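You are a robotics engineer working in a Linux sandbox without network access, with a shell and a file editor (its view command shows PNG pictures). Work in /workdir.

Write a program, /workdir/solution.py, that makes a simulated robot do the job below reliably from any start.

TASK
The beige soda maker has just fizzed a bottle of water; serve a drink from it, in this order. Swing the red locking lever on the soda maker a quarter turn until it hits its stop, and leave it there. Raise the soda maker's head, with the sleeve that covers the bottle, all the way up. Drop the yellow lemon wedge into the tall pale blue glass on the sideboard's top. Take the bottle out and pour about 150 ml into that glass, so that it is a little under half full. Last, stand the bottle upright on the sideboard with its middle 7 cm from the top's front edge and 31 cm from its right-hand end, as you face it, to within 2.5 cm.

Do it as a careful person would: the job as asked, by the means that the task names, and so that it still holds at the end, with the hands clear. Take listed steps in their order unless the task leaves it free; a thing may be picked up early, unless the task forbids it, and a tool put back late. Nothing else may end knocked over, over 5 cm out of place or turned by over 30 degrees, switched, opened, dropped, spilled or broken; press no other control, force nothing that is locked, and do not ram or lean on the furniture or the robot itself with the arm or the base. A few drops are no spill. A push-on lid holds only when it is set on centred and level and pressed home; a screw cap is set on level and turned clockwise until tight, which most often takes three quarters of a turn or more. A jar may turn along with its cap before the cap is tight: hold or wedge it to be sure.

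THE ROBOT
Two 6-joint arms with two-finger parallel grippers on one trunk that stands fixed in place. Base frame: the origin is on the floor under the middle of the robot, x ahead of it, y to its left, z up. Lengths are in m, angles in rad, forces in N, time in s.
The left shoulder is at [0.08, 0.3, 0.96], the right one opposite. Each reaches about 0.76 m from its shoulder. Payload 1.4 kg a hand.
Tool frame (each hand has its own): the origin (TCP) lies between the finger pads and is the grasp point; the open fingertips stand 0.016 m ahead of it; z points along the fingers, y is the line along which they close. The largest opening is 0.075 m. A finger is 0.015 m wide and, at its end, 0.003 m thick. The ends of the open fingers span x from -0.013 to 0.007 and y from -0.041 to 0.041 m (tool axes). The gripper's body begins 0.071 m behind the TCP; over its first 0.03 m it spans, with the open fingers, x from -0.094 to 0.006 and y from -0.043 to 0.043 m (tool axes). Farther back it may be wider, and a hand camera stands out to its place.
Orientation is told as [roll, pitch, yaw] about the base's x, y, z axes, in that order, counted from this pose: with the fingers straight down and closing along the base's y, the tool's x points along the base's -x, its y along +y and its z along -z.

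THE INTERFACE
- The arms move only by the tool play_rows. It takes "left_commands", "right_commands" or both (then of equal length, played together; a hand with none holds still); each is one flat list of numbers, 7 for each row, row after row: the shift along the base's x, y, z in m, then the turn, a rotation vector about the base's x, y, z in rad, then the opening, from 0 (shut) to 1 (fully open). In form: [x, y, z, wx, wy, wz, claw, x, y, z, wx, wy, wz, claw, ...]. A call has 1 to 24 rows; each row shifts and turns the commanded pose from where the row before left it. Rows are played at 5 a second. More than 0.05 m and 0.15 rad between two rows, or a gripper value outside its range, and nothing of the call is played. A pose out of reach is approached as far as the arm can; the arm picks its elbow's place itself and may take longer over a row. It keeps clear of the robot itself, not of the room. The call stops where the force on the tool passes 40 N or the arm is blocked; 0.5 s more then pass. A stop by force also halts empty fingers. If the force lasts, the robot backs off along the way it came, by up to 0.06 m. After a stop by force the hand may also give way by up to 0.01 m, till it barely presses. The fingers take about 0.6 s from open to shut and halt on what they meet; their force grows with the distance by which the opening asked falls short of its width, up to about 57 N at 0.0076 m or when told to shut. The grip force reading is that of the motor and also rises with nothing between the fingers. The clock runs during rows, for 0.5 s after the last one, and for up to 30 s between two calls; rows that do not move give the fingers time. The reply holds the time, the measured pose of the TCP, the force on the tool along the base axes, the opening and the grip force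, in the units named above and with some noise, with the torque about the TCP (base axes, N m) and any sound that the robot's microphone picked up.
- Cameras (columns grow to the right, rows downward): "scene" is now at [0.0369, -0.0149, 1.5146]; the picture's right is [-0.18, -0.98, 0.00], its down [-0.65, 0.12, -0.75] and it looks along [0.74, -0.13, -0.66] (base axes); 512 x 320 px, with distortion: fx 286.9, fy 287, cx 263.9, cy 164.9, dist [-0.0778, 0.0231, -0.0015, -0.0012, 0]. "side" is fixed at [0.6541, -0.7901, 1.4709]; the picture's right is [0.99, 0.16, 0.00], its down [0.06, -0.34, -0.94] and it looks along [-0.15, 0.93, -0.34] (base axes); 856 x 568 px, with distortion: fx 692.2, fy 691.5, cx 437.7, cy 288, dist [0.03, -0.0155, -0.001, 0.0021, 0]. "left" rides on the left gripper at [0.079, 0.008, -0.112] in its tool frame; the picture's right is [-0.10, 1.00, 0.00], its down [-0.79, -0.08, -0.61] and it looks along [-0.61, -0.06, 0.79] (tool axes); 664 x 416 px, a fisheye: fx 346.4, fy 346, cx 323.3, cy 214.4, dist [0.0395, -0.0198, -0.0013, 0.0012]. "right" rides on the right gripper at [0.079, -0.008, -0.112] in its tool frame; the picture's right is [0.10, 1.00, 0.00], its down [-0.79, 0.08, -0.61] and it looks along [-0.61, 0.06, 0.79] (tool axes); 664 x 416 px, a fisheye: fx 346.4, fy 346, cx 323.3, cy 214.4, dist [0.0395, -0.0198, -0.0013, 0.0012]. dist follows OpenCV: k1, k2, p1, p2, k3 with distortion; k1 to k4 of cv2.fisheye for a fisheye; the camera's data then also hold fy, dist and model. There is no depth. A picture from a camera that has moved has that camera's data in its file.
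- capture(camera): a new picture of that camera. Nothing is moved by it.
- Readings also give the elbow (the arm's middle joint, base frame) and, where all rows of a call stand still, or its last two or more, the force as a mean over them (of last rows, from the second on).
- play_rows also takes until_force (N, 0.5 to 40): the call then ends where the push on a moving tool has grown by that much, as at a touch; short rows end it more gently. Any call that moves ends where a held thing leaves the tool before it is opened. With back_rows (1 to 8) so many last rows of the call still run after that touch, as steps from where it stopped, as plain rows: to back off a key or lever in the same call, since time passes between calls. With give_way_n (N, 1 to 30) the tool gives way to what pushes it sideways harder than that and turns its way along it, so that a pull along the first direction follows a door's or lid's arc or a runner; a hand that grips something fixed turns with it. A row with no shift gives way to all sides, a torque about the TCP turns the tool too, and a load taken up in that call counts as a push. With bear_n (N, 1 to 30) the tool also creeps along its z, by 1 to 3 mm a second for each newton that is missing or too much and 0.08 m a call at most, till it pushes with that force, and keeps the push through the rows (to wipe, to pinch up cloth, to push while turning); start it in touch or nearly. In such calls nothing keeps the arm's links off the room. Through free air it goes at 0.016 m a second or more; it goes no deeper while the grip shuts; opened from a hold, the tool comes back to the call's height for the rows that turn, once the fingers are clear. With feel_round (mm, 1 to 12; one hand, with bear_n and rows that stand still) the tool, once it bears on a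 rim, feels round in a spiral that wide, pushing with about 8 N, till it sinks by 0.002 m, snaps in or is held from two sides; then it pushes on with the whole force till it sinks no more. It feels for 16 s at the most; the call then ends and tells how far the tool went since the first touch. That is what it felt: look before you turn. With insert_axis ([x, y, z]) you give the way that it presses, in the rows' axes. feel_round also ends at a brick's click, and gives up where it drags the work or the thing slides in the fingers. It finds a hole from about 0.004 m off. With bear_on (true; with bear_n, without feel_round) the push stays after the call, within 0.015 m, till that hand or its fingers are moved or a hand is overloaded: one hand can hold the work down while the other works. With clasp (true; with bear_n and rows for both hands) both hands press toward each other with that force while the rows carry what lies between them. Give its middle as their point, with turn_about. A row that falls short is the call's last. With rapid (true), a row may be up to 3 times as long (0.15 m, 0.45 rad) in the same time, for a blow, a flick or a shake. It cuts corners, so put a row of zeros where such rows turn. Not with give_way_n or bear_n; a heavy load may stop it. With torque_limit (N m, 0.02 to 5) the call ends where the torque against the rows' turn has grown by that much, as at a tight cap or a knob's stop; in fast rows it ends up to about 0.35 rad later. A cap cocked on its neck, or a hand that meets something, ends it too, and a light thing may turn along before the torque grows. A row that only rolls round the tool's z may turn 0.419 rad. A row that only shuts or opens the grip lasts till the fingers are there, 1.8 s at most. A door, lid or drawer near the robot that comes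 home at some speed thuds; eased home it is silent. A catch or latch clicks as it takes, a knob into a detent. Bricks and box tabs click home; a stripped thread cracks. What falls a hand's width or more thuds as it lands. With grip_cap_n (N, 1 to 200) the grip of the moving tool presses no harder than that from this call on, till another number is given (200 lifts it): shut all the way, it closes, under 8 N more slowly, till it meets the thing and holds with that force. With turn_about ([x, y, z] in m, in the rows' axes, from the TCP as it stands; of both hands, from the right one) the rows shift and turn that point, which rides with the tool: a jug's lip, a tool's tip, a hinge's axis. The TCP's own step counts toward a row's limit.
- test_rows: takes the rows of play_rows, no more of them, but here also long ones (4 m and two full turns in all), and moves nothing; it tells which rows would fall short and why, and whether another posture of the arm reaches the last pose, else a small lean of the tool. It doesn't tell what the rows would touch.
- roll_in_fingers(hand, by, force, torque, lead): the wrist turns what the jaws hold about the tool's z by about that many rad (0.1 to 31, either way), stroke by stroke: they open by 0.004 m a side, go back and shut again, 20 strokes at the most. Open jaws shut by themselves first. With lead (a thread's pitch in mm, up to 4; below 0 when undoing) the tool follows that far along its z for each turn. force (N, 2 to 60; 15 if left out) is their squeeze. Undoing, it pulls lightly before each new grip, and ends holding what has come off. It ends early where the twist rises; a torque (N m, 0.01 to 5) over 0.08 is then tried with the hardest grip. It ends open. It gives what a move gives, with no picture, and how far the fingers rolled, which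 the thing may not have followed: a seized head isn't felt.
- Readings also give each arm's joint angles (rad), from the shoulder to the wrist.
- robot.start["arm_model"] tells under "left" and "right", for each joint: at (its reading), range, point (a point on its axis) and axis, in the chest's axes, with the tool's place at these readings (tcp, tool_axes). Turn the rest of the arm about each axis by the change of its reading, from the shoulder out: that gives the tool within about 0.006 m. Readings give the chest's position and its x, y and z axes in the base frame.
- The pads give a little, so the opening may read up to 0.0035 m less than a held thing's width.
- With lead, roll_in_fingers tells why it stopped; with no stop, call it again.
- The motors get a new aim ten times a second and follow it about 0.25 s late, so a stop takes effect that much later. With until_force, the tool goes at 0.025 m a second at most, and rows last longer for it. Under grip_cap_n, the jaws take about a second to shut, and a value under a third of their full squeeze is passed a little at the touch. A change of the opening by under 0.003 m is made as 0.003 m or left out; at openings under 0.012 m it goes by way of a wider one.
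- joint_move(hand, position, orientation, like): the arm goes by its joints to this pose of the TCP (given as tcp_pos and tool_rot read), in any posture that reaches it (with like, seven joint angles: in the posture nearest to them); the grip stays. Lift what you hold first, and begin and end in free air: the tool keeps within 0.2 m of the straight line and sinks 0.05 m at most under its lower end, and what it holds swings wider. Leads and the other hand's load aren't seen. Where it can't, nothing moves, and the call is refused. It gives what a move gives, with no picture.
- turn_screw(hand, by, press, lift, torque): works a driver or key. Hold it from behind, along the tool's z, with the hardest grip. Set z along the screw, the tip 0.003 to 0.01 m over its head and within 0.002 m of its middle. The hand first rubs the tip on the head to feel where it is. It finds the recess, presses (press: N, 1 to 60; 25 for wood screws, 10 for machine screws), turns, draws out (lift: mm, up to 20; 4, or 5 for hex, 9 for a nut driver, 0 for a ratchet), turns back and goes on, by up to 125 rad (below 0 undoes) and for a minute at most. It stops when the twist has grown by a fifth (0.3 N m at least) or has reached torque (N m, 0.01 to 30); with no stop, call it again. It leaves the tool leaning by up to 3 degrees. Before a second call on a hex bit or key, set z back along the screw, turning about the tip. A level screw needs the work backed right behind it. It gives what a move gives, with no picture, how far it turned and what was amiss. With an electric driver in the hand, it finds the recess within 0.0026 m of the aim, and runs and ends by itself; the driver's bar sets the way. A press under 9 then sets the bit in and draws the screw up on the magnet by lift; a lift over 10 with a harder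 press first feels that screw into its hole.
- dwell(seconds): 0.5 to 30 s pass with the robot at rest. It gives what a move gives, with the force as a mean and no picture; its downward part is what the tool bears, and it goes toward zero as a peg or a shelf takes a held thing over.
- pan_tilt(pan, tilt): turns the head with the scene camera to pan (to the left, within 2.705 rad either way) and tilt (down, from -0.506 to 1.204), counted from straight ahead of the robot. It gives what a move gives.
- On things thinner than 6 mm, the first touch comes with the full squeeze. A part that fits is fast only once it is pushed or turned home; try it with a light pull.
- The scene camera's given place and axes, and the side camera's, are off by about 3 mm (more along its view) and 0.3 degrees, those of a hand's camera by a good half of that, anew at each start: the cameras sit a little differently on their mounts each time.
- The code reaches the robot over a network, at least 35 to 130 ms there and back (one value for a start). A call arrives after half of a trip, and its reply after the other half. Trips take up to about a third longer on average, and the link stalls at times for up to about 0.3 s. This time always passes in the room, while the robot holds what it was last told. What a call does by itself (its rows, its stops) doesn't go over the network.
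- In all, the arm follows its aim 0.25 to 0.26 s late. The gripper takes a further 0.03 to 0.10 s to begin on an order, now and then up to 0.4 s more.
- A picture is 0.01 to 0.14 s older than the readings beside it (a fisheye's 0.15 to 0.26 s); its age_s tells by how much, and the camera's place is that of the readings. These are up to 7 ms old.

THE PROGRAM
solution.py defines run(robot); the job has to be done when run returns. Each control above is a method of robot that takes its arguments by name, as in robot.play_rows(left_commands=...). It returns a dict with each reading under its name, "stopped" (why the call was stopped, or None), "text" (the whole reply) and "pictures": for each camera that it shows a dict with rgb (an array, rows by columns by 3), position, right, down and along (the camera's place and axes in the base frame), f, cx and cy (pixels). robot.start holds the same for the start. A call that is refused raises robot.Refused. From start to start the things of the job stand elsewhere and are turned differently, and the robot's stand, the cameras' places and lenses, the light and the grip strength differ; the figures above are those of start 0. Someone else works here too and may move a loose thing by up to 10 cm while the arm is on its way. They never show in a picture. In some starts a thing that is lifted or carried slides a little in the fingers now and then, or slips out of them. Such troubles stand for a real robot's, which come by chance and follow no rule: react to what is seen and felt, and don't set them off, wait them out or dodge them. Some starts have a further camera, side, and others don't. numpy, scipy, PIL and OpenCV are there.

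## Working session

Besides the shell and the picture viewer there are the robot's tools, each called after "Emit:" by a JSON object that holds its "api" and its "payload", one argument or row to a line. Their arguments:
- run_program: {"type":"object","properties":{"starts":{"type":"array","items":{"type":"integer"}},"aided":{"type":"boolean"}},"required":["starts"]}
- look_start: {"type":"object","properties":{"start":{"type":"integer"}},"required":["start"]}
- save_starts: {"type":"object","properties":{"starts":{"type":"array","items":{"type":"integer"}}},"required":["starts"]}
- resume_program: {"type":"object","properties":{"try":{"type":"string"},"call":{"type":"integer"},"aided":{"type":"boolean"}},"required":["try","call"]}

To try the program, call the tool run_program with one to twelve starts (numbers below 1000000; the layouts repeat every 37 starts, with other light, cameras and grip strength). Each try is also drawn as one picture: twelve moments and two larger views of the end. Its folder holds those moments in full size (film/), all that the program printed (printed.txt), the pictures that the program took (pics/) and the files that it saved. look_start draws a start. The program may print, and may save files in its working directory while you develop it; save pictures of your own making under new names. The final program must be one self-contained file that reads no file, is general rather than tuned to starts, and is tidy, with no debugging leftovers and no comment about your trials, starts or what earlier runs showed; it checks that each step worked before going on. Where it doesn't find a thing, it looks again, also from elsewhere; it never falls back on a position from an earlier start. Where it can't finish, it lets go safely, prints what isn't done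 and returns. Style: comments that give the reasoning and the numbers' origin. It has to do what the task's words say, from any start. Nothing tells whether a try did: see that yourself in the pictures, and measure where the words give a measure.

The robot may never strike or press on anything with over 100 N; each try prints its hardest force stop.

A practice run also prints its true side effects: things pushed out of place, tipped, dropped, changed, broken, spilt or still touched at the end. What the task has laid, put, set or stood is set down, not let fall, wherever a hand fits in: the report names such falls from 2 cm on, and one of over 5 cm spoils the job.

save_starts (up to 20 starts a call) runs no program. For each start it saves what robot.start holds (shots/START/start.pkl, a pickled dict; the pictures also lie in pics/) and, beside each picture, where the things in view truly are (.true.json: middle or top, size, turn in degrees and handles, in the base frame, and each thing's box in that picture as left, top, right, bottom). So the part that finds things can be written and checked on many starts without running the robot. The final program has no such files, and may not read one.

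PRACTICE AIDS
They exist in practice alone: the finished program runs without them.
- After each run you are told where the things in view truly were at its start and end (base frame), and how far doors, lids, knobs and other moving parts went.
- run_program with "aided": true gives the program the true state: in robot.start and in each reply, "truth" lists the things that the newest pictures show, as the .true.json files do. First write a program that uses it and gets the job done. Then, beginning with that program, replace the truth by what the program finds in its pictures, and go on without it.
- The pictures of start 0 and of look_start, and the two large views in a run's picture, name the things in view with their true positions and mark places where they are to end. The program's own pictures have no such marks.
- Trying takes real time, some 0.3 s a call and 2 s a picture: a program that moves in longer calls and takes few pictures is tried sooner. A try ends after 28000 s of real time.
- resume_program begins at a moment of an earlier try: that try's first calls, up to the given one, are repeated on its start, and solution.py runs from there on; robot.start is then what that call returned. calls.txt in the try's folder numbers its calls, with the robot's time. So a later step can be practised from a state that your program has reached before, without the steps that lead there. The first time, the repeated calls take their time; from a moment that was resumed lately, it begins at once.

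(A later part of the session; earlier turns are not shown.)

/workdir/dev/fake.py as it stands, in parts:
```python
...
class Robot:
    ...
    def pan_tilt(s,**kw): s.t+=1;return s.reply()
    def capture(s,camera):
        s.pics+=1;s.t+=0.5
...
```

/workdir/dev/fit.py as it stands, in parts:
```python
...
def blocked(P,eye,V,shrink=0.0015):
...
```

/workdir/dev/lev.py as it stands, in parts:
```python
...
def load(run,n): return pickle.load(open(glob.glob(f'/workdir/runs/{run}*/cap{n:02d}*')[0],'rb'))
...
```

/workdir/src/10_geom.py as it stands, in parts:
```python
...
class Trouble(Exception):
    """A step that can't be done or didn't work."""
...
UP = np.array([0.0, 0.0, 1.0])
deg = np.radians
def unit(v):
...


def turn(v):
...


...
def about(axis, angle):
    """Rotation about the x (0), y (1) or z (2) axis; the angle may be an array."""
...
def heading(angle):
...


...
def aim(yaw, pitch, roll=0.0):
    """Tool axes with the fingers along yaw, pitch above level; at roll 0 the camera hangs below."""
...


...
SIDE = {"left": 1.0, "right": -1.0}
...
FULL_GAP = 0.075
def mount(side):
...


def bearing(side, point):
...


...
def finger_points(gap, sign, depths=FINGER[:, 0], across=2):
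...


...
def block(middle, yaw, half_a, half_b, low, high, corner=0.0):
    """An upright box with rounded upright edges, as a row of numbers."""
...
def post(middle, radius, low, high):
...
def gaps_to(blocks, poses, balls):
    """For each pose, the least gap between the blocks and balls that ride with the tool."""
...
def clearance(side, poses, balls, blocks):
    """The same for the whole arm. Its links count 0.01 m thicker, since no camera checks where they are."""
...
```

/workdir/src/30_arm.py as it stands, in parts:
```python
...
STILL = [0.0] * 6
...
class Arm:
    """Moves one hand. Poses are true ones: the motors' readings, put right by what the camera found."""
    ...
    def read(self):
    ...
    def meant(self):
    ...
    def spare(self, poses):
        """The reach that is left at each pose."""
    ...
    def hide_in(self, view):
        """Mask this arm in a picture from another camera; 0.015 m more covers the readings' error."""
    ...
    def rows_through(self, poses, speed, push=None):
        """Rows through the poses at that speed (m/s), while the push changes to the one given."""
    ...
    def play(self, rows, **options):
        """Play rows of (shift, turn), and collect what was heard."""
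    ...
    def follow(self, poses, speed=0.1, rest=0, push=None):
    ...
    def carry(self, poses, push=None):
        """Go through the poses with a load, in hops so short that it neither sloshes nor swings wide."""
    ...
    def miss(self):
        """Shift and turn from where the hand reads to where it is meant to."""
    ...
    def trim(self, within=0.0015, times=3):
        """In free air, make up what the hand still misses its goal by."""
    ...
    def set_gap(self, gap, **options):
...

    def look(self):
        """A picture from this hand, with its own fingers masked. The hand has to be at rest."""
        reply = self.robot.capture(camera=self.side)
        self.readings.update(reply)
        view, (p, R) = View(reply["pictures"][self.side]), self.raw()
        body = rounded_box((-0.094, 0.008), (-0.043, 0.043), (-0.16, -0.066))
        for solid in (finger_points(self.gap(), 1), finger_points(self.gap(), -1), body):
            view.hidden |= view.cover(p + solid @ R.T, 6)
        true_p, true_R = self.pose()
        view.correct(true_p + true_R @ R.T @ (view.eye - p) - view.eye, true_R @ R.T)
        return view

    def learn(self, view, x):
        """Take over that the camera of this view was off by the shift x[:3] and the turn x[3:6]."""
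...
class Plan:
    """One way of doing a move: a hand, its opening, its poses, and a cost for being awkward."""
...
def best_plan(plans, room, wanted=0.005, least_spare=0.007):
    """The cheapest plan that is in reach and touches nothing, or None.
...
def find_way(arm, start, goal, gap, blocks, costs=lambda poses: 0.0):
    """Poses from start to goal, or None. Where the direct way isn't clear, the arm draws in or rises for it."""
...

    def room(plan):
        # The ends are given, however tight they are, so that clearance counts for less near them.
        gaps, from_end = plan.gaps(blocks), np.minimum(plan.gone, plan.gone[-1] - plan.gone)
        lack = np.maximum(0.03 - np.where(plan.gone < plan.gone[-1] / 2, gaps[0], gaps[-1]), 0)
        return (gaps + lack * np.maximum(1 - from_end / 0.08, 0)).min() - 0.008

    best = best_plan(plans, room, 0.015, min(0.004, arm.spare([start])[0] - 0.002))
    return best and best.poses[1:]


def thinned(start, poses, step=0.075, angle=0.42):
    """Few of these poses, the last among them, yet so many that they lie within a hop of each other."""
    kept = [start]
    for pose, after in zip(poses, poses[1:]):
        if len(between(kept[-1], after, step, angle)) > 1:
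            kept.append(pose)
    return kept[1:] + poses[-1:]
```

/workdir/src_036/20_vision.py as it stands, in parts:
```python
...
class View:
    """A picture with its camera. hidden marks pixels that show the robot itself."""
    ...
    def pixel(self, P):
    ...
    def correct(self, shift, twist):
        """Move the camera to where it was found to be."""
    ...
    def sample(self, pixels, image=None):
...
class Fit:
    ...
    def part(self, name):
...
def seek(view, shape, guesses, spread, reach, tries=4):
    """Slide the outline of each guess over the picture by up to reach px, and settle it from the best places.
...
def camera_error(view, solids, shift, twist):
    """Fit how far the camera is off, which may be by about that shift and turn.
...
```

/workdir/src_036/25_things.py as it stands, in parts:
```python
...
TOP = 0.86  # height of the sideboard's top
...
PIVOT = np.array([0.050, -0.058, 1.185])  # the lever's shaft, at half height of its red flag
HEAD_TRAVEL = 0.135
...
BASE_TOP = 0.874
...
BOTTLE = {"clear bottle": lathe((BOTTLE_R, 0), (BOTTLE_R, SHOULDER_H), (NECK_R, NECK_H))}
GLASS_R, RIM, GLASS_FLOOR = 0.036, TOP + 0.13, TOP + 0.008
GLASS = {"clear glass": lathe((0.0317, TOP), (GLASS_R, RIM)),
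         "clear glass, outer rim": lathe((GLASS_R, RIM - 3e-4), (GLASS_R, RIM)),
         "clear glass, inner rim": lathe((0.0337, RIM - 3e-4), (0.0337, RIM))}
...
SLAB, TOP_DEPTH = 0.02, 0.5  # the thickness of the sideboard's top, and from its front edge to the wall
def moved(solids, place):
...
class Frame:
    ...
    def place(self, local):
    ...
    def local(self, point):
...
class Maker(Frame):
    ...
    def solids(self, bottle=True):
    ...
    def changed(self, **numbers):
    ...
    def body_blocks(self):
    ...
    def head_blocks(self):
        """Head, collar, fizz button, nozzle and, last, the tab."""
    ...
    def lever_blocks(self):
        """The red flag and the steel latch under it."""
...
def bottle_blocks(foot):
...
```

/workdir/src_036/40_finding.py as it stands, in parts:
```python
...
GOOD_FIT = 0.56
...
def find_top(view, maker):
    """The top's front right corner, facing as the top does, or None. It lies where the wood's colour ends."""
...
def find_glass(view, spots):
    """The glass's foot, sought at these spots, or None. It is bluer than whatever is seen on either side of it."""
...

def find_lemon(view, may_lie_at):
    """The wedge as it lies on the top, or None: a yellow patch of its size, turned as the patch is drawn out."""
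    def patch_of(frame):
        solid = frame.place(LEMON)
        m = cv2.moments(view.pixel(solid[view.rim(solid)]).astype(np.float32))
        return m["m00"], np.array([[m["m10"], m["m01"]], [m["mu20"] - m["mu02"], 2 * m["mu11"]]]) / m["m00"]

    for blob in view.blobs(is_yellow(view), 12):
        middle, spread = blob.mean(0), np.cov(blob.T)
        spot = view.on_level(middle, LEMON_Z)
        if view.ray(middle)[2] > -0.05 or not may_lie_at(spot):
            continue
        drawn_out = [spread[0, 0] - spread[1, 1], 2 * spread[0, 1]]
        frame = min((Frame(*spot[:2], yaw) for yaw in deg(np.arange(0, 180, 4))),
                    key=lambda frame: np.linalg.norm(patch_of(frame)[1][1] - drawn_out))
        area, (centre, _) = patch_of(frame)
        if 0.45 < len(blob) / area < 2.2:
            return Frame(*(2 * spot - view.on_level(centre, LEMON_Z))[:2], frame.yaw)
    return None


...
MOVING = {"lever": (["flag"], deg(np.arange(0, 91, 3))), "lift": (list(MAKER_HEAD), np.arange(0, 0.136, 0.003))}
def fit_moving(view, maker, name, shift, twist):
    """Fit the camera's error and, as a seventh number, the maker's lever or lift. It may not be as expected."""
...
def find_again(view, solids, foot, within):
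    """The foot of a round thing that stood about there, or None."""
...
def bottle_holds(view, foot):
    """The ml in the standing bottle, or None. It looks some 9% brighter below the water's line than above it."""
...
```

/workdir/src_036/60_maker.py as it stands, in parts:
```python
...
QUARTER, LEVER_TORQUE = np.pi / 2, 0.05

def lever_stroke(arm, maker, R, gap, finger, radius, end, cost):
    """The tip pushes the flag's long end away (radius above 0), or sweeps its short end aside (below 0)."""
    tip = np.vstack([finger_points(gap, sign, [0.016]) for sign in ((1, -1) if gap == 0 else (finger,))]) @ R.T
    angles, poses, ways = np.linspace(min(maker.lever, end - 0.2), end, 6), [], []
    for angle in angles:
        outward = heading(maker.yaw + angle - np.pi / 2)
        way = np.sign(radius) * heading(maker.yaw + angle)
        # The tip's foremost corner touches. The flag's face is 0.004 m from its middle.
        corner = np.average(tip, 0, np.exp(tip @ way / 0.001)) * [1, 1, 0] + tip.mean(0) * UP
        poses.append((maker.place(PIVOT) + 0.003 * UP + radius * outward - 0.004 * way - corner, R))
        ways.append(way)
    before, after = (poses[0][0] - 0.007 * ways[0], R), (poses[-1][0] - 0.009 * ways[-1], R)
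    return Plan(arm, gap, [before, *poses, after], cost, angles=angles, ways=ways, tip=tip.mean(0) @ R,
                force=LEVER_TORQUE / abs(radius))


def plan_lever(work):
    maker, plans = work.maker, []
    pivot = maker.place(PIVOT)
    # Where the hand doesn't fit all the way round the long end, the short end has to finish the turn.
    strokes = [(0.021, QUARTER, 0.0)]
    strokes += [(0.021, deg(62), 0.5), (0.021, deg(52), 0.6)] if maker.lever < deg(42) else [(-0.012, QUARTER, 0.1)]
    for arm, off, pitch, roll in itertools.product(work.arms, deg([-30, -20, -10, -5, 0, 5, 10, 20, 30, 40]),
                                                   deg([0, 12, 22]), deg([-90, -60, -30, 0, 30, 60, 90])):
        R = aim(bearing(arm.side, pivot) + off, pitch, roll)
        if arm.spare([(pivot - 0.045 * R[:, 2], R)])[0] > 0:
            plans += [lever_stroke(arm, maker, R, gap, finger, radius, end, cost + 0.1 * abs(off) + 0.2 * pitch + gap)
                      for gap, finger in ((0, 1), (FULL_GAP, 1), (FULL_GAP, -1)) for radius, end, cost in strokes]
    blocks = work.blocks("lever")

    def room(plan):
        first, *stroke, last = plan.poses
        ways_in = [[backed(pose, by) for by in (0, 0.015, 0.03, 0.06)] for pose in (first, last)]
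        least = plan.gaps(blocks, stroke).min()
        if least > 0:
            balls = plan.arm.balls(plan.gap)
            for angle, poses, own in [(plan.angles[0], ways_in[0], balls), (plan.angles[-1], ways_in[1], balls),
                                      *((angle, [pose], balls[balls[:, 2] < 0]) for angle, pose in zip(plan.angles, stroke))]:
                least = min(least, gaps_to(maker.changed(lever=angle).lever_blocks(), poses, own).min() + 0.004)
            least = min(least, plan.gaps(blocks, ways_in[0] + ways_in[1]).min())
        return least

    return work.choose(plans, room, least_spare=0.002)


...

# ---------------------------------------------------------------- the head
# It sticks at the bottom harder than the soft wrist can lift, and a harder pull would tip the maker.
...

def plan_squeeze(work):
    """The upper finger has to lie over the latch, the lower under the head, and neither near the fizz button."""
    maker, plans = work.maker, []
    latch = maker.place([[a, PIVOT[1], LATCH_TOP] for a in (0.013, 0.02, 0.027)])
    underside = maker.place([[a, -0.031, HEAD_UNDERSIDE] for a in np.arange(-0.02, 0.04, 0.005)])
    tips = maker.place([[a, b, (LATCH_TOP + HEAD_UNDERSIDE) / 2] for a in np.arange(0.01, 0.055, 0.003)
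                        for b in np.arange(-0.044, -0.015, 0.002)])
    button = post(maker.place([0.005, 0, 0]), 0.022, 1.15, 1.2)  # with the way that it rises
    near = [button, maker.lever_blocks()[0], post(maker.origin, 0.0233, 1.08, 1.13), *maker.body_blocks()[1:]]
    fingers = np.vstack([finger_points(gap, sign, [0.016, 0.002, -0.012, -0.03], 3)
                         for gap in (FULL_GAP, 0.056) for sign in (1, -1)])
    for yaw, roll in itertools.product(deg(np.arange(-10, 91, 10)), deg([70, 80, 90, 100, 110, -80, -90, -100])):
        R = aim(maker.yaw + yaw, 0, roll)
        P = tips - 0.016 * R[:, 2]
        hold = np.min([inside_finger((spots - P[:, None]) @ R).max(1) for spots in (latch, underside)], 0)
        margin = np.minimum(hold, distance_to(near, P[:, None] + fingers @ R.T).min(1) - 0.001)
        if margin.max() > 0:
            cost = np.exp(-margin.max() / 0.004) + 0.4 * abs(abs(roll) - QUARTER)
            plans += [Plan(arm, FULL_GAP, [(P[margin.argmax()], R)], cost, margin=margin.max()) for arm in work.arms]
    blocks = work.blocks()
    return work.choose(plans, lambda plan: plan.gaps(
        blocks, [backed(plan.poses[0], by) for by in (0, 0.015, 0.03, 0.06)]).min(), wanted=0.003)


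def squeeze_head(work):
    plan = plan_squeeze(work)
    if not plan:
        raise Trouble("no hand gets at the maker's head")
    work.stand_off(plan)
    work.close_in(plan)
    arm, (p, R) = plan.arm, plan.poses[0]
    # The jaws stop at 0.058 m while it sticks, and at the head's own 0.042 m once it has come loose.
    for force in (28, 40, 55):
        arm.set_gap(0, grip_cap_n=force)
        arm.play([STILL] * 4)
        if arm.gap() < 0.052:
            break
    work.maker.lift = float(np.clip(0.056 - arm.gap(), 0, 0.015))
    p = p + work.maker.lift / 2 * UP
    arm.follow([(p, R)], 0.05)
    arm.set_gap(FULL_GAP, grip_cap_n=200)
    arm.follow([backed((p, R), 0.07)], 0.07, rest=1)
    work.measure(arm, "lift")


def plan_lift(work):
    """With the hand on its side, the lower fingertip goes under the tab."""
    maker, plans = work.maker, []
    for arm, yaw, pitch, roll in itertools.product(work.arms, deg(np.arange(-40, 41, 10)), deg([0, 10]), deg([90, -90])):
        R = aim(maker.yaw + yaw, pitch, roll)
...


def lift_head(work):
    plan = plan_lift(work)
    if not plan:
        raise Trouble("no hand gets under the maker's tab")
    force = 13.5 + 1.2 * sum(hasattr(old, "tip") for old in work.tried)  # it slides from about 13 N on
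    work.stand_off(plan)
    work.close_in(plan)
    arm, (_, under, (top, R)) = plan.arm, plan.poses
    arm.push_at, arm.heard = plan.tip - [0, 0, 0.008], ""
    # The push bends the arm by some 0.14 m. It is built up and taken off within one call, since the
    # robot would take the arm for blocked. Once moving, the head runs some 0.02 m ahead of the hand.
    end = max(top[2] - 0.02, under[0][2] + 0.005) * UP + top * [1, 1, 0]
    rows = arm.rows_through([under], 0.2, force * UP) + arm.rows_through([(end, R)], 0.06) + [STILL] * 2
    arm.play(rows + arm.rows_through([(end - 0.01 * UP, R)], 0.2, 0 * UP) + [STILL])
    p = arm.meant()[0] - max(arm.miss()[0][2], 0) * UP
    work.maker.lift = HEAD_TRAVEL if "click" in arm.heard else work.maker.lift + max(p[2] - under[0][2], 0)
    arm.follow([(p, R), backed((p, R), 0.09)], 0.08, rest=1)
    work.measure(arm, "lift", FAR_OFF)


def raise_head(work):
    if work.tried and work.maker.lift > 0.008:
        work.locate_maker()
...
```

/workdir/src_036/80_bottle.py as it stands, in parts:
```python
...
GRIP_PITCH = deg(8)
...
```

View /workdir/v/a.png

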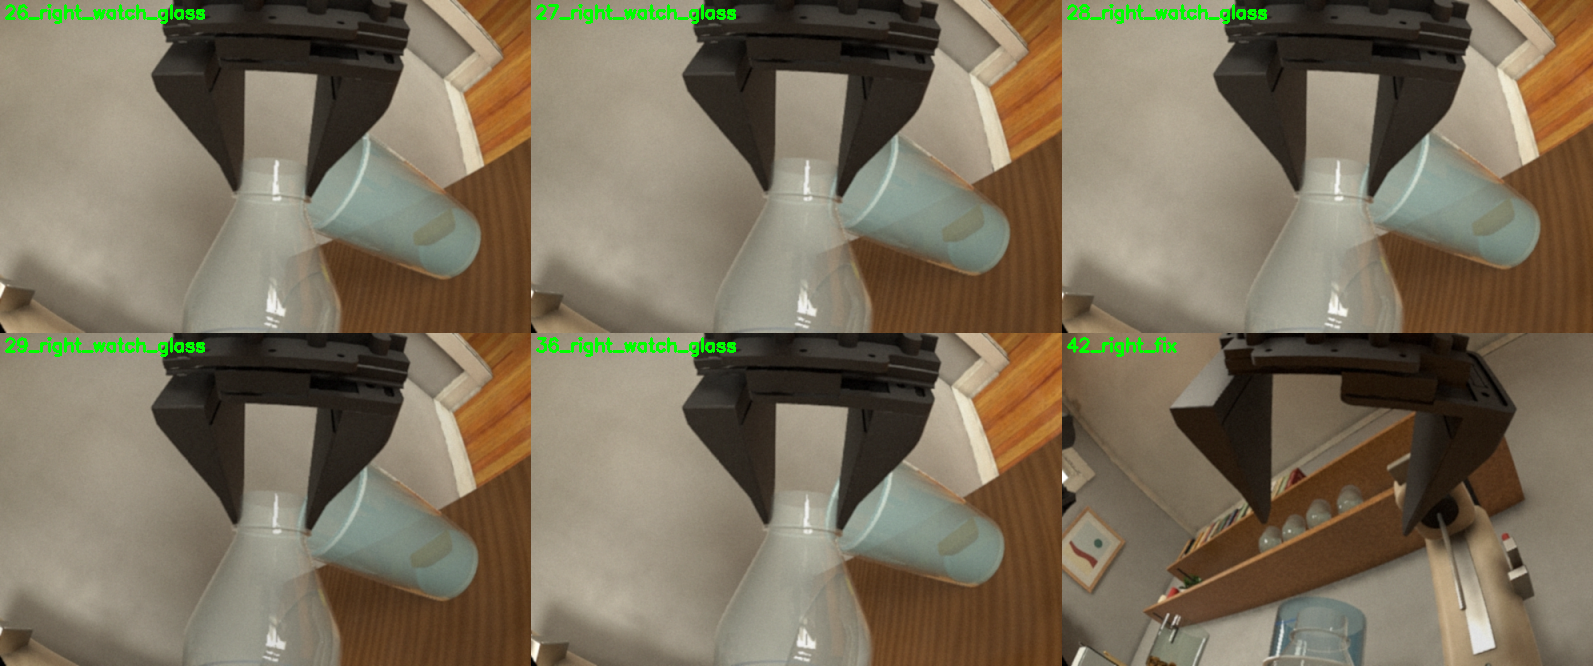

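```bash
cd /workdir && python3 - <<'EOF'
p='src/30_arm.py';s=open(p).read()
s=s.replace('''    def look(self):
        """A picture from this hand''','''    def has_lost_it(self):
        """Fingers that shut on nothing read under 0.003 m, and the thinnest thing held is 0.012 m wide."""
        return self.holds is not None and self.gap() < 0.007

    def let_go(self, gap):
        self.holds, self.load = None, self.load[:0]
        self.set_gap(gap, grip_cap_n=200)

    def look(self):
        """A picture from this hand''')
open(p,'w').write(s)

p='src/40_finding.py';s=open(p).read()
s=s.replace('''def find_lemon(view, may_lie_at):''','''def floor_colours(view, glass):
    """How warm the colour is at spots on the glass's floor. A wedge makes some of them warmer by 0.15 to 0.5."""
    steps = np.arange(-0.022, 0.023, 0.002)
    spots = [[x, y, GLASS_FLOOR + 0.002] for x in steps for y in steps if np.hypot(x, y) < 0.022]
    return view.sample(view.pixel(glass + spots)[None])[0, :, 1]


def find_lemon(view, may_lie_at):''')
open(p,'w').write(s)
EOF
cat > src/50_workplace.py <<'EOF'


# ---------------------------------------------------------------- the workplace

# How far a hand's camera may be off (m, rad): in a new posture, and a short move after a fix.
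FAR_OFF, NEARLY_RIGHT = (0.012, 0.05), (0.005, 0.02)


def backed(pose, by):
    return pose[0] - by * pose[1][:, 2], pose[1]


class Workplace:
    """What is known of the things, and the two arms that work on them."""

    def __init__(self, robot):
        self.robot, self.readings = robot, dict(robot.start)
        self.arms = [Arm(robot, self.readings, side) for side in SIDE]
        self.parked = set()
        self.head_error = np.zeros(6)
        self.maker = self.top = self.glass = None
        self.glass_floor = None      # its colours when the glass was last seen from the head
        self.bottle = None           # its foot, while it stands
        self.fill = None             # the ml in the bottle
        self.poured = 0.0            # the ml in the glass
        self.lemon_served = False
        self.lift_force = 13.5       # N: the maker's head slides from about 13 N on
        self.plan = self.pick = None  # the plan under way, and the one by which the wedge was picked up
        self.failed = []             # the plans that went wrong in this step

    def holder(self, name):
        return next((arm for arm in self.arms if arm.holds == name), None)

    def other(self, arm):
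        return next(other for other in self.arms if other is not arm)

    def bottle_is_inside(self):
        return self.bottle is not None and self.bottle[2] > TOP + 0.005

    # ------------------------------------------------------------ looking from the head

    def picture(self, camera="scene"):
        view = View(self.robot.capture(camera=camera)["pictures"][camera])
        if camera == "scene":
            view.correct(self.head_error[:3], turn(self.head_error[3:]))
        for arm in self.arms:
            arm.hide_in(view)
        return view

    def look_for(self, name, finder):
        """What the finder makes of a picture; if need be with the arms away, the head turned, or from the side."""
        found = finder(self.picture())
        if found is None:
            self.park(*self.arms)
            found = finder(self.picture())
        pan, tilt = self.readings["head pan, tilt"]
        turns = 0
        for left, down in ((0.35, 0), (-0.35, 0), (0, 0.25), (0.8, 0), (-0.8, 0)):
            if found is None:
                self.robot.pan_tilt(pan=pan + left, tilt=min(tilt + down, 1.2))
                found, turns = finder(self.picture()), turns + 1
        if turns and self.maker:
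            self.robot.pan_tilt(pan=pan, tilt=tilt)
        if found is None and "side" in self.robot.start["pictures"]:
            found = finder(self.picture("side"))
        if found is None:
            raise Trouble(f"{name} isn't to be seen")
        return found

    def survey(self):
        self.maker, self.head_error = self.look_for("the soda maker", find_maker)
        self.bottle = self.maker.place(BASE_TOP * UP)
        self.top = self.look_for("the sideboard's corner", lambda view: find_top(view, self.maker))
        self.fill = self.look_for("the water in the bottle", lambda view: bottle_holds(view, self.bottle))
        self.locate_glass()

    def is_free(self, spots):
        """Which spots lie on the top, in front of or beside the maker, where a loose thing may be."""
        (a, b, _), (depth, along_top, _) = self.maker.local(spots).T, self.top.local(spots).T
        return (depth > 0) & (depth < TOP_DEPTH) & (along_top > 0) & (b < 0.5) & ((np.abs(b) > 0.07) | (a < -0.07))

    def locate_glass(self):
        steps = np.arange(0.03, 1.0, 0.008)
        spots = self.top.place([[a, b, 0] for a in steps[steps < TOP_DEPTH] for b in steps])
        a, b, _ = self.maker.local(spots).T
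        spots = spots[self.is_free(spots) & ((b < 0) | (a < -0.09))]  # the water filter on the left is blue, too

        def finder(view):
            foot = find_glass(view, spots)
            return None if foot is None else (foot, floor_colours(view, foot))

        last, self.glass = self.glass, None
        try:
            last, self.glass_floor = self.look_for("the glass", finder)
        finally:
            self.glass = last

    def locate_maker(self):
        """Pushes shuffle the maker by some millimetres, and the bottle in it."""
        inside = self.bottle_is_inside()

        def finder(view):
            steps = np.array(list(itertools.product((0, -0.015, 0.015), (0,), (0, -0.1, 0.1))))
            fit = seek(view, lambda x: self.maker.changed(x=x[0], y=x[1], yaw=x[2]).solids(inside),
                       np.r_[self.maker.origin[:2], self.maker.yaw] + steps, np.array([0.02, 0.02, 0.15]), 40)
            return fit.x if fit.score > GOOD_FIT and len(fit.hits) > 100 else None

        x, y, yaw = self.look_for("the soda maker", finder)
        self.maker = self.maker.changed(x=x, y=y, yaw=yaw)
        if inside:
            self.bottle = self.maker.place(BASE_TOP * UP)

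    def locate_bottle(self):
        """It is sought where it was let go, and then as far off as someone may have moved it."""
        def finder(view):
            found = (find_again(view, BOTTLE, self.bottle, within) for within in (0.04, 0.11))
            return next((foot for foot in found if foot is not None), None)

        self.bottle = self.look_for("the bottle", finder)

    def look_round(self):
        """With the empty hands out of the way, see anew where everything stands."""
        self.park(*(arm for arm in self.arms if not arm.holds))
        self.locate_maker()
        self.locate_glass()
        if self.bottle is not None and not self.bottle_is_inside():
            self.locate_bottle()

    # ------------------------------------------------------------ moving

    def blocks(self, *without):
        """What the arms keep clear of. Until the glass is found, it may stand anywhere ahead."""
        maker, top, parts = self.maker, self.top, {}
        if maker:
            base, *body = maker.body_blocks()
            parts.update(base=[base], body=body, head=maker.head_blocks(), lever=maker.lever_blocks())
            # Other appliances stand to the maker's left, as far forward as it does.
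            parts["others"] = [block(maker.place([0.22, 1.165, 0]), maker.yaw, 0.25, 1.0, 0, 1.3)]
        if top:
            parts["top"] = [block(top.place([0.5, 1.0, 0]), top.yaw, 0.5, 1.0, 0, TOP)]
            parts["wall"] = [block(top.place([TOP_DEPTH + 0.5, 0, 0]), top.yaw, 0.5, 3.0, 0, 3.0)]
            far_left = top.local(maker.origin)[1] + 1.4
            parts["others"].append(block(top.place([0.6, far_left, 0]), top.yaw, 0.5, 1.0, 0, 1.3))
        if self.bottle is not None:
            parts["bottle"] = bottle_blocks(self.bottle)
        parts["glass"] = [block([2.3, 0], 0, 2.0, 3.0, 0, RIM - 0.03) if self.glass is None
                          else post(self.glass, GLASS_R + 0.004, TOP, RIM)]
        return [row for name, rows in parts.items() if name not in without for row in rows]

    def choose(self, plans, room, **options):
        """The best plan, or None. One that is much like a plan that went wrong costs more."""
        for old, plan in itertools.product(self.failed, plans):
            if plan.arm is old.arm:
                plan.cost += 0.3 * np.exp(-np.linalg.norm(plan.poses[0][1] - old.poses[0][1]) / 0.3)
        return best_plan(plans, room, **options)

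    def travel(self, arm, pose, gap=None):
        """Take one hand to a pose in free air. The other waits aside, so that the two never meet."""
        self.park(self.other(arm))
        self.go(arm, pose, gap)

    def go(self, arm, pose, gap=None):
        self.parked.discard(arm)
        way = find_way(arm, arm.meant(), pose, max(arm.gap(), gap or 0), self.blocks())
        if way is None:
            raise Trouble(f"the {arm.side} hand has no clear way")
        if gap is not None:
            arm.opening = gap / FULL_GAP
        if arm.holds == "bottle":
            arm.carry(thinned(arm.meant(), way))
        else:
            arm.follow(way, 0.2, rest=1)

    def park(self, *arms):
        """Draw these arms in above the things, and swing them out of the head's view."""
        for arm in arms:
            if arm not in self.parked:
                p, R = arm.meant()
                if p[2] < RIM - 0.05 and arm.holds != "bottle":
                    arm.follow([(p + 0.06 * UP, R)], 0.2)
                ahead = bearing(arm.side, self.maker.origin) if self.maker else 0.0
                swing = np.clip(ahead + SIDE[arm.side] * deg(70), deg(-80), deg(80))
                height, pitch = (1.27, GRIP_PITCH) if arm.holds == "bottle" else (1.12, -0.3)
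                self.go(arm, (mount(arm.side) * [1, 1, 0] + 0.36 * heading(swing) + height * UP, aim(swing, pitch)))
                self.parked.add(arm)

    def back_off(self):
        """After trouble, give up what has slipped out, and take each empty hand out the way it came."""
        for arm in self.arms:
            if arm.has_lost_it():
                if arm.holds == "bottle":
                    self.bottle = arm.pose()[0] * [1, 1, 0] + TOP * UP
                arm.let_go(0.04)
            if arm not in self.parked and arm.holds != "bottle":
                if not arm.holds and arm.opening == 0 and arm.gap() > 0.007:
                    arm.let_go(FULL_GAP)
                pose = arm.pose()
                tight = clearance(arm.side, [pose], arm.balls(arm.gap()), self.blocks())[0] < 0.03
                arm.follow([backed(pose, 0.08 * tight)], 0.06, push=0 * UP)

    # ------------------------------------------------------------ looking from the hands

    def fix(self, arm, off=NEARLY_RIGHT, solids=None):
        """Correct the arm by a picture of the maker, or of other solids. Returns whether they were made out."""
        view = arm.look()
        fit = camera_error(view, solids or self.maker.solids(self.bottle_is_inside()), *off)
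        if fit.score < GOOD_FIT or len(fit.hits) < 60:
            return False
        arm.learn(view, fit.x)
        return True

    def fix_by_glass(self, arm, off=FAR_OFF):
        """Correct the arm by the glass. A correction that is too large for the arm means that the glass was moved."""
        known, before = (arm.error, arm.spans), arm.pose()[0]
        if not self.fix(arm, off, moved(GLASS, self.glass)) or np.linalg.norm(arm.pose()[0] - before) > 3 * off[0]:
            arm.error, arm.spans = known
            raise Trouble("the glass isn't where it was seen")

    def measure(self, arm, name, expected, off=NEARLY_RIGHT):
        """Correct the arm, and read the maker's lever or lift. Returns the reading and its uncertainty."""
        view, (parts, values) = arm.look(), MOVING[name]
        for off in {off: 0, FAR_OFF: 0}:
            fit = fit_moving(view, self.maker.changed(**{name: expected}), name, *off)
            if fit.score > GOOD_FIT and fit.part(parts[0]) > 0.35:
                arm.learn(view, fit.x)
                return float(np.clip(fit.x[6], 0, values[-1])), fit.error[6]
        raise Trouble(f"the maker's {name} can't be made out")

    def stand_off(self, plan):
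        """Take the hand to where it points at the plan's first pose, and an error of 0.04 m does no harm."""
        poses = [backed(plan.poses[0], by) for by in (0.06, 0.08, 0.1, 0.12, 0.15)]
        gaps = np.minimum(plan.gaps(self.blocks(), poses), 0.04)
        self.plan = plan
        self.travel(plan.arm, poses[gaps.argmax()], plan.gap)

    def approach(self, plan):
        """Take the hand to the plan's first pose. The arm is corrected far off, and again 0.03 m short of it."""
        arm = plan.arm
        self.stand_off(plan)
        if not self.fix(arm, FAR_OFF):
            raise Trouble(f"the {arm.side} hand can't make out the maker")
        if arm.spare(plan.poses).min() < min(plan.spare / 2, 0.004):
            raise Trouble(f"the {arm.side} arm is shorter than it reads")
        arm.follow([backed(plan.poses[0], 0.03)], 0.07)
        arm.trim(0.003)
        self.fix(arm)
        arm.follow([plan.poses[0]], 0.04)
        arm.trim(0.0012)
EOF
python3 - <<'EOF'
p='/workdir/src/60_maker.py';s=open(p).read()
a=s.index("def lever_stroke(");b=s.index("    blocks = work.blocks(\"lever\")")
s=s[:a]+'''def lever_stroke(arm, maker, R, gap, finger, radius, end, cost):
    """The tip pushes the flag's long end away (radius above 0), or sweeps its short end aside (below 0).

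    The tip's innermost corner keeps that radius. None if another part of the finger would touch near the shaft."""
    skin = np.vstack([finger_points(gap, sign, np.arange(0.016, -0.04, -0.004), 4)
                      for sign in ((1, -1) if gap == 0 else (finger,))])
    tip, skin = skin[skin[:, 2] > 0.015] @ R.T, skin @ R.T
    height = tip[:, 2].mean() - 0.003
    skin = skin[np.abs(skin[:, 2] - height) < 0.013]
    angles = np.linspace(min(maker.lever, end - 0.2), end, 6)
    ways = np.sign(radius) * about(2, maker.yaw + angles)[:, :, 0]
    outward = np.cross(ways, UP)
    shift = abs(radius) - (tip @ outward.T).min(0)
    radii = skin @ outward.T + shift
    ahead = np.where(np.abs(np.sign(radius) * radii - 0.006) < 0.026, skin @ ways.T, -1.0)  # beside the flag
    touch = np.average(radii, 0, np.exp((ahead - ahead.max(0)) / 0.001))
    if touch.min() < 0.7 * abs(radius):
        return None
    places = maker.place(PIVOT) - height * UP + shift[:, None] * outward - (ahead.max(0) + 0.004)[:, None] * ways
    places = [places[0] - 0.007 * ways[0], *places, places[-1] - 0.009 * ways[-1]]
    return Plan(arm, gap, [(p, R) for p in places], cost, angles=angles, tip=tip.mean(0) @ R,
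                pushes=LEVER_TORQUE / np.minimum(touch, 0.025)[:, None] * ways)


def plan_lever(work):
    maker, plans = work.maker, []
    pivot = maker.place(PIVOT)
    # Where the hand doesn't get all the way round the long end, the short end has to finish the turn.
    strokes = [(0.019, QUARTER, 0.0), (0.014, QUARTER, 0.25)]
    if maker.lever < deg(42):
        strokes += [(0.019, deg(62), 0.5), (0.019, deg(52), 0.6), (0.014, deg(52), 0.75)]
    else:
        strokes += [(-0.010, QUARTER, 0.1)]
    for arm, off, pitch, roll in itertools.product(work.arms, deg([-30, -20, -10, -5, 0, 5, 10, 20, 30, 40]),
                                                   deg([0, 10, 18, 26]), deg([-90, -60, -30, 0, 30, 60, 90])):
        R = aim(bearing(arm.side, pivot) + off, pitch, roll)
        if arm.spare([(pivot - 0.045 * R[:, 2], R)])[0] > 0:
            plans += [lever_stroke(arm, maker, R, gap, finger, radius, end, cost + 0.1 * abs(off) + 0.2 * pitch + gap)
                      for gap, finger in ((0, 1), (FULL_GAP, 1), (FULL_GAP, -1)) for radius, end, cost in strokes]
'''+s[b:]
a=s.index("    def room(plan):\n        first, *stroke");b=s.index("# ---------------------------------------------------------------- the head")
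s=s[:a]+'''    def room(plan):
        first, *stroke, last = plan.poses
        way_in, way_out = ([backed(pose, by) for by in (0, 0.015, 0.03, 0.06)] for pose in (first, last))
        least = plan.gaps(blocks, stroke).min()
        if least > 0:
            balls = plan.arm.balls(plan.gap)
            passing = [(plan.angles[0], way_in, balls), (plan.angles[-1], way_out, balls)]
            passing += [(angle, [pose], balls[balls[:, 2] < 0]) for angle, pose in zip(plan.angles, stroke)]
            for angle, poses, own in passing:
                least = min(least, gaps_to(maker.changed(lever=angle).lever_blocks(), poses, own).min() + 0.004)
            least = min(least, plan.gaps(blocks, way_in + way_out).min())
        return least

    return work.choose([plan for plan in plans if plan], room, least_spare=0.001)


def swing_lever(work):
    plan = plan_lever(work)
    if not plan:
        raise Trouble("no hand gets at the lever")
    work.approach(plan)
    arm, (_, *stroke, after), end = plan.arm, plan.poses, plan.angles[-1]
    arm.push_at, rows = plan.tip, []
    for (p, R), push in zip(stroke, plan.pushes):
        rows += arm.rows_through([(p, R)], 0.04, push)
    if end == QUARTER:  # a little farther and 1.5 N harder, to be sure of the stop
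        rows += arm.rows_through([(p + 0.002 * unit(push), R)], 0.04, push + 1.5 * unit(push)) + [STILL] * 2
    arm.play(rows + arm.rows_through([(p, R)], 0.04, 0 * UP) + arm.rows_through([after], 0.04) + [STILL])
    arm.follow([backed(after, 0.07)], 0.08, rest=1)
    angle, doubt = work.measure(arm, "lever", end)
    work.maker.lever = QUARTER if end == QUARTER and is_at_stop(angle, doubt) else min(angle, deg(80))
    if work.maker.lever < end - deg(9):
        raise Trouble("the lever didn't go far enough")


def is_at_stop(angle, doubt):
    return angle > QUARTER - deg(3) - min(2 * doubt, deg(10))


'''+s[b:]
a=s.index("def squeeze_head(work):");b=s.index("def plan_lift(work):")
s=s[:a]+'''def squeeze_head(work):
    plan = plan_squeeze(work)
    if not plan:
        raise Trouble("no hand gets at the maker's head")
    work.approach(plan)
    arm, (p, R) = plan.arm, plan.poses[0]
    # The jaws stop at 0.058 m while it sticks, and at the head's own 0.042 m once it has come loose.
    for force in (28, 40, 55):
        arm.set_gap(0, grip_cap_n=force)
        arm.play([STILL] * 4)
        if arm.gap() < 0.052:
            break
    lift = float(np.clip(0.056 - arm.gap(), 0, 0.015))
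    # The upper finger drags the latch along as it lets go. So it pulls the way that keeps the lever at its stop.
    p = p + lift / 2 * UP - 0.008 * heading(work.maker.yaw + QUARTER)
    arm.follow([(p, R)], 0.05)
    arm.let_go(FULL_GAP)
    arm.follow([backed((p, R), 0.07)], 0.07, rest=1)
    work.maker.lift = lift
    work.maker.lift = work.measure(arm, "lift", lift)[0]
    if work.maker.lift < LOOSE:
        raise Trouble("the maker's head didn't come loose")


'''+s[b:]
a=s.index("def lift_head(work):")
s=s[:a]+'''def lift_head(work):
    plan = plan_lift(work)
    if not plan:
        raise Trouble("no hand gets under the maker's tab")
    work.approach(plan)
    arm, (_, under, (top, R)) = plan.arm, plan.poses
    arm.push_at, arm.heard = plan.tip - [0, 0, 0.008], ""
    # The push bends the arm by some 0.14 m. It is built up and taken off within one call, since the
    # robot would take the arm for blocked. Once moving, the head runs some 0.02 m ahead of the hand.
    end = max(top[2] - 0.02, under[0][2] + 0.005) * UP + top * [1, 1, 0]
    rows = arm.rows_through([under], 0.2, work.lift_force * UP) + arm.rows_through([(end, R)], 0.06) + [STILL] * 2
    work.lift_force += 1.2  # for the next go, should this one fall short
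    arm.play(rows + arm.rows_through([(end - 0.01 * UP, R)], 0.2, 0 * UP) + [STILL])
    p = arm.meant()[0] - max(arm.miss()[0][2], 0) * UP
    work.maker.lift = HEAD_TRAVEL if "click" in arm.heard else work.maker.lift + max(p[2] - under[0][2], 0)
    arm.follow([(p, R), backed((p, R), 0.09)], 0.08, rest=1)
    work.maker.lift = work.measure(arm, "lift", work.maker.lift, FAR_OFF)[0]
    if work.maker.lift < HEAD_TRAVEL - 0.005:
        raise Trouble("the maker's head didn't go all the way up")
    work.maker.lift = HEAD_TRAVEL
    work.look_round()
'''
s=s.replace('''
def plan_squeeze(work):''','''
LOOSE = 0.008  # from this lift on, it sticks no more


def plan_squeeze(work):''')
open(p,'w').write(s)
EOF
```

```text
(no output)
```

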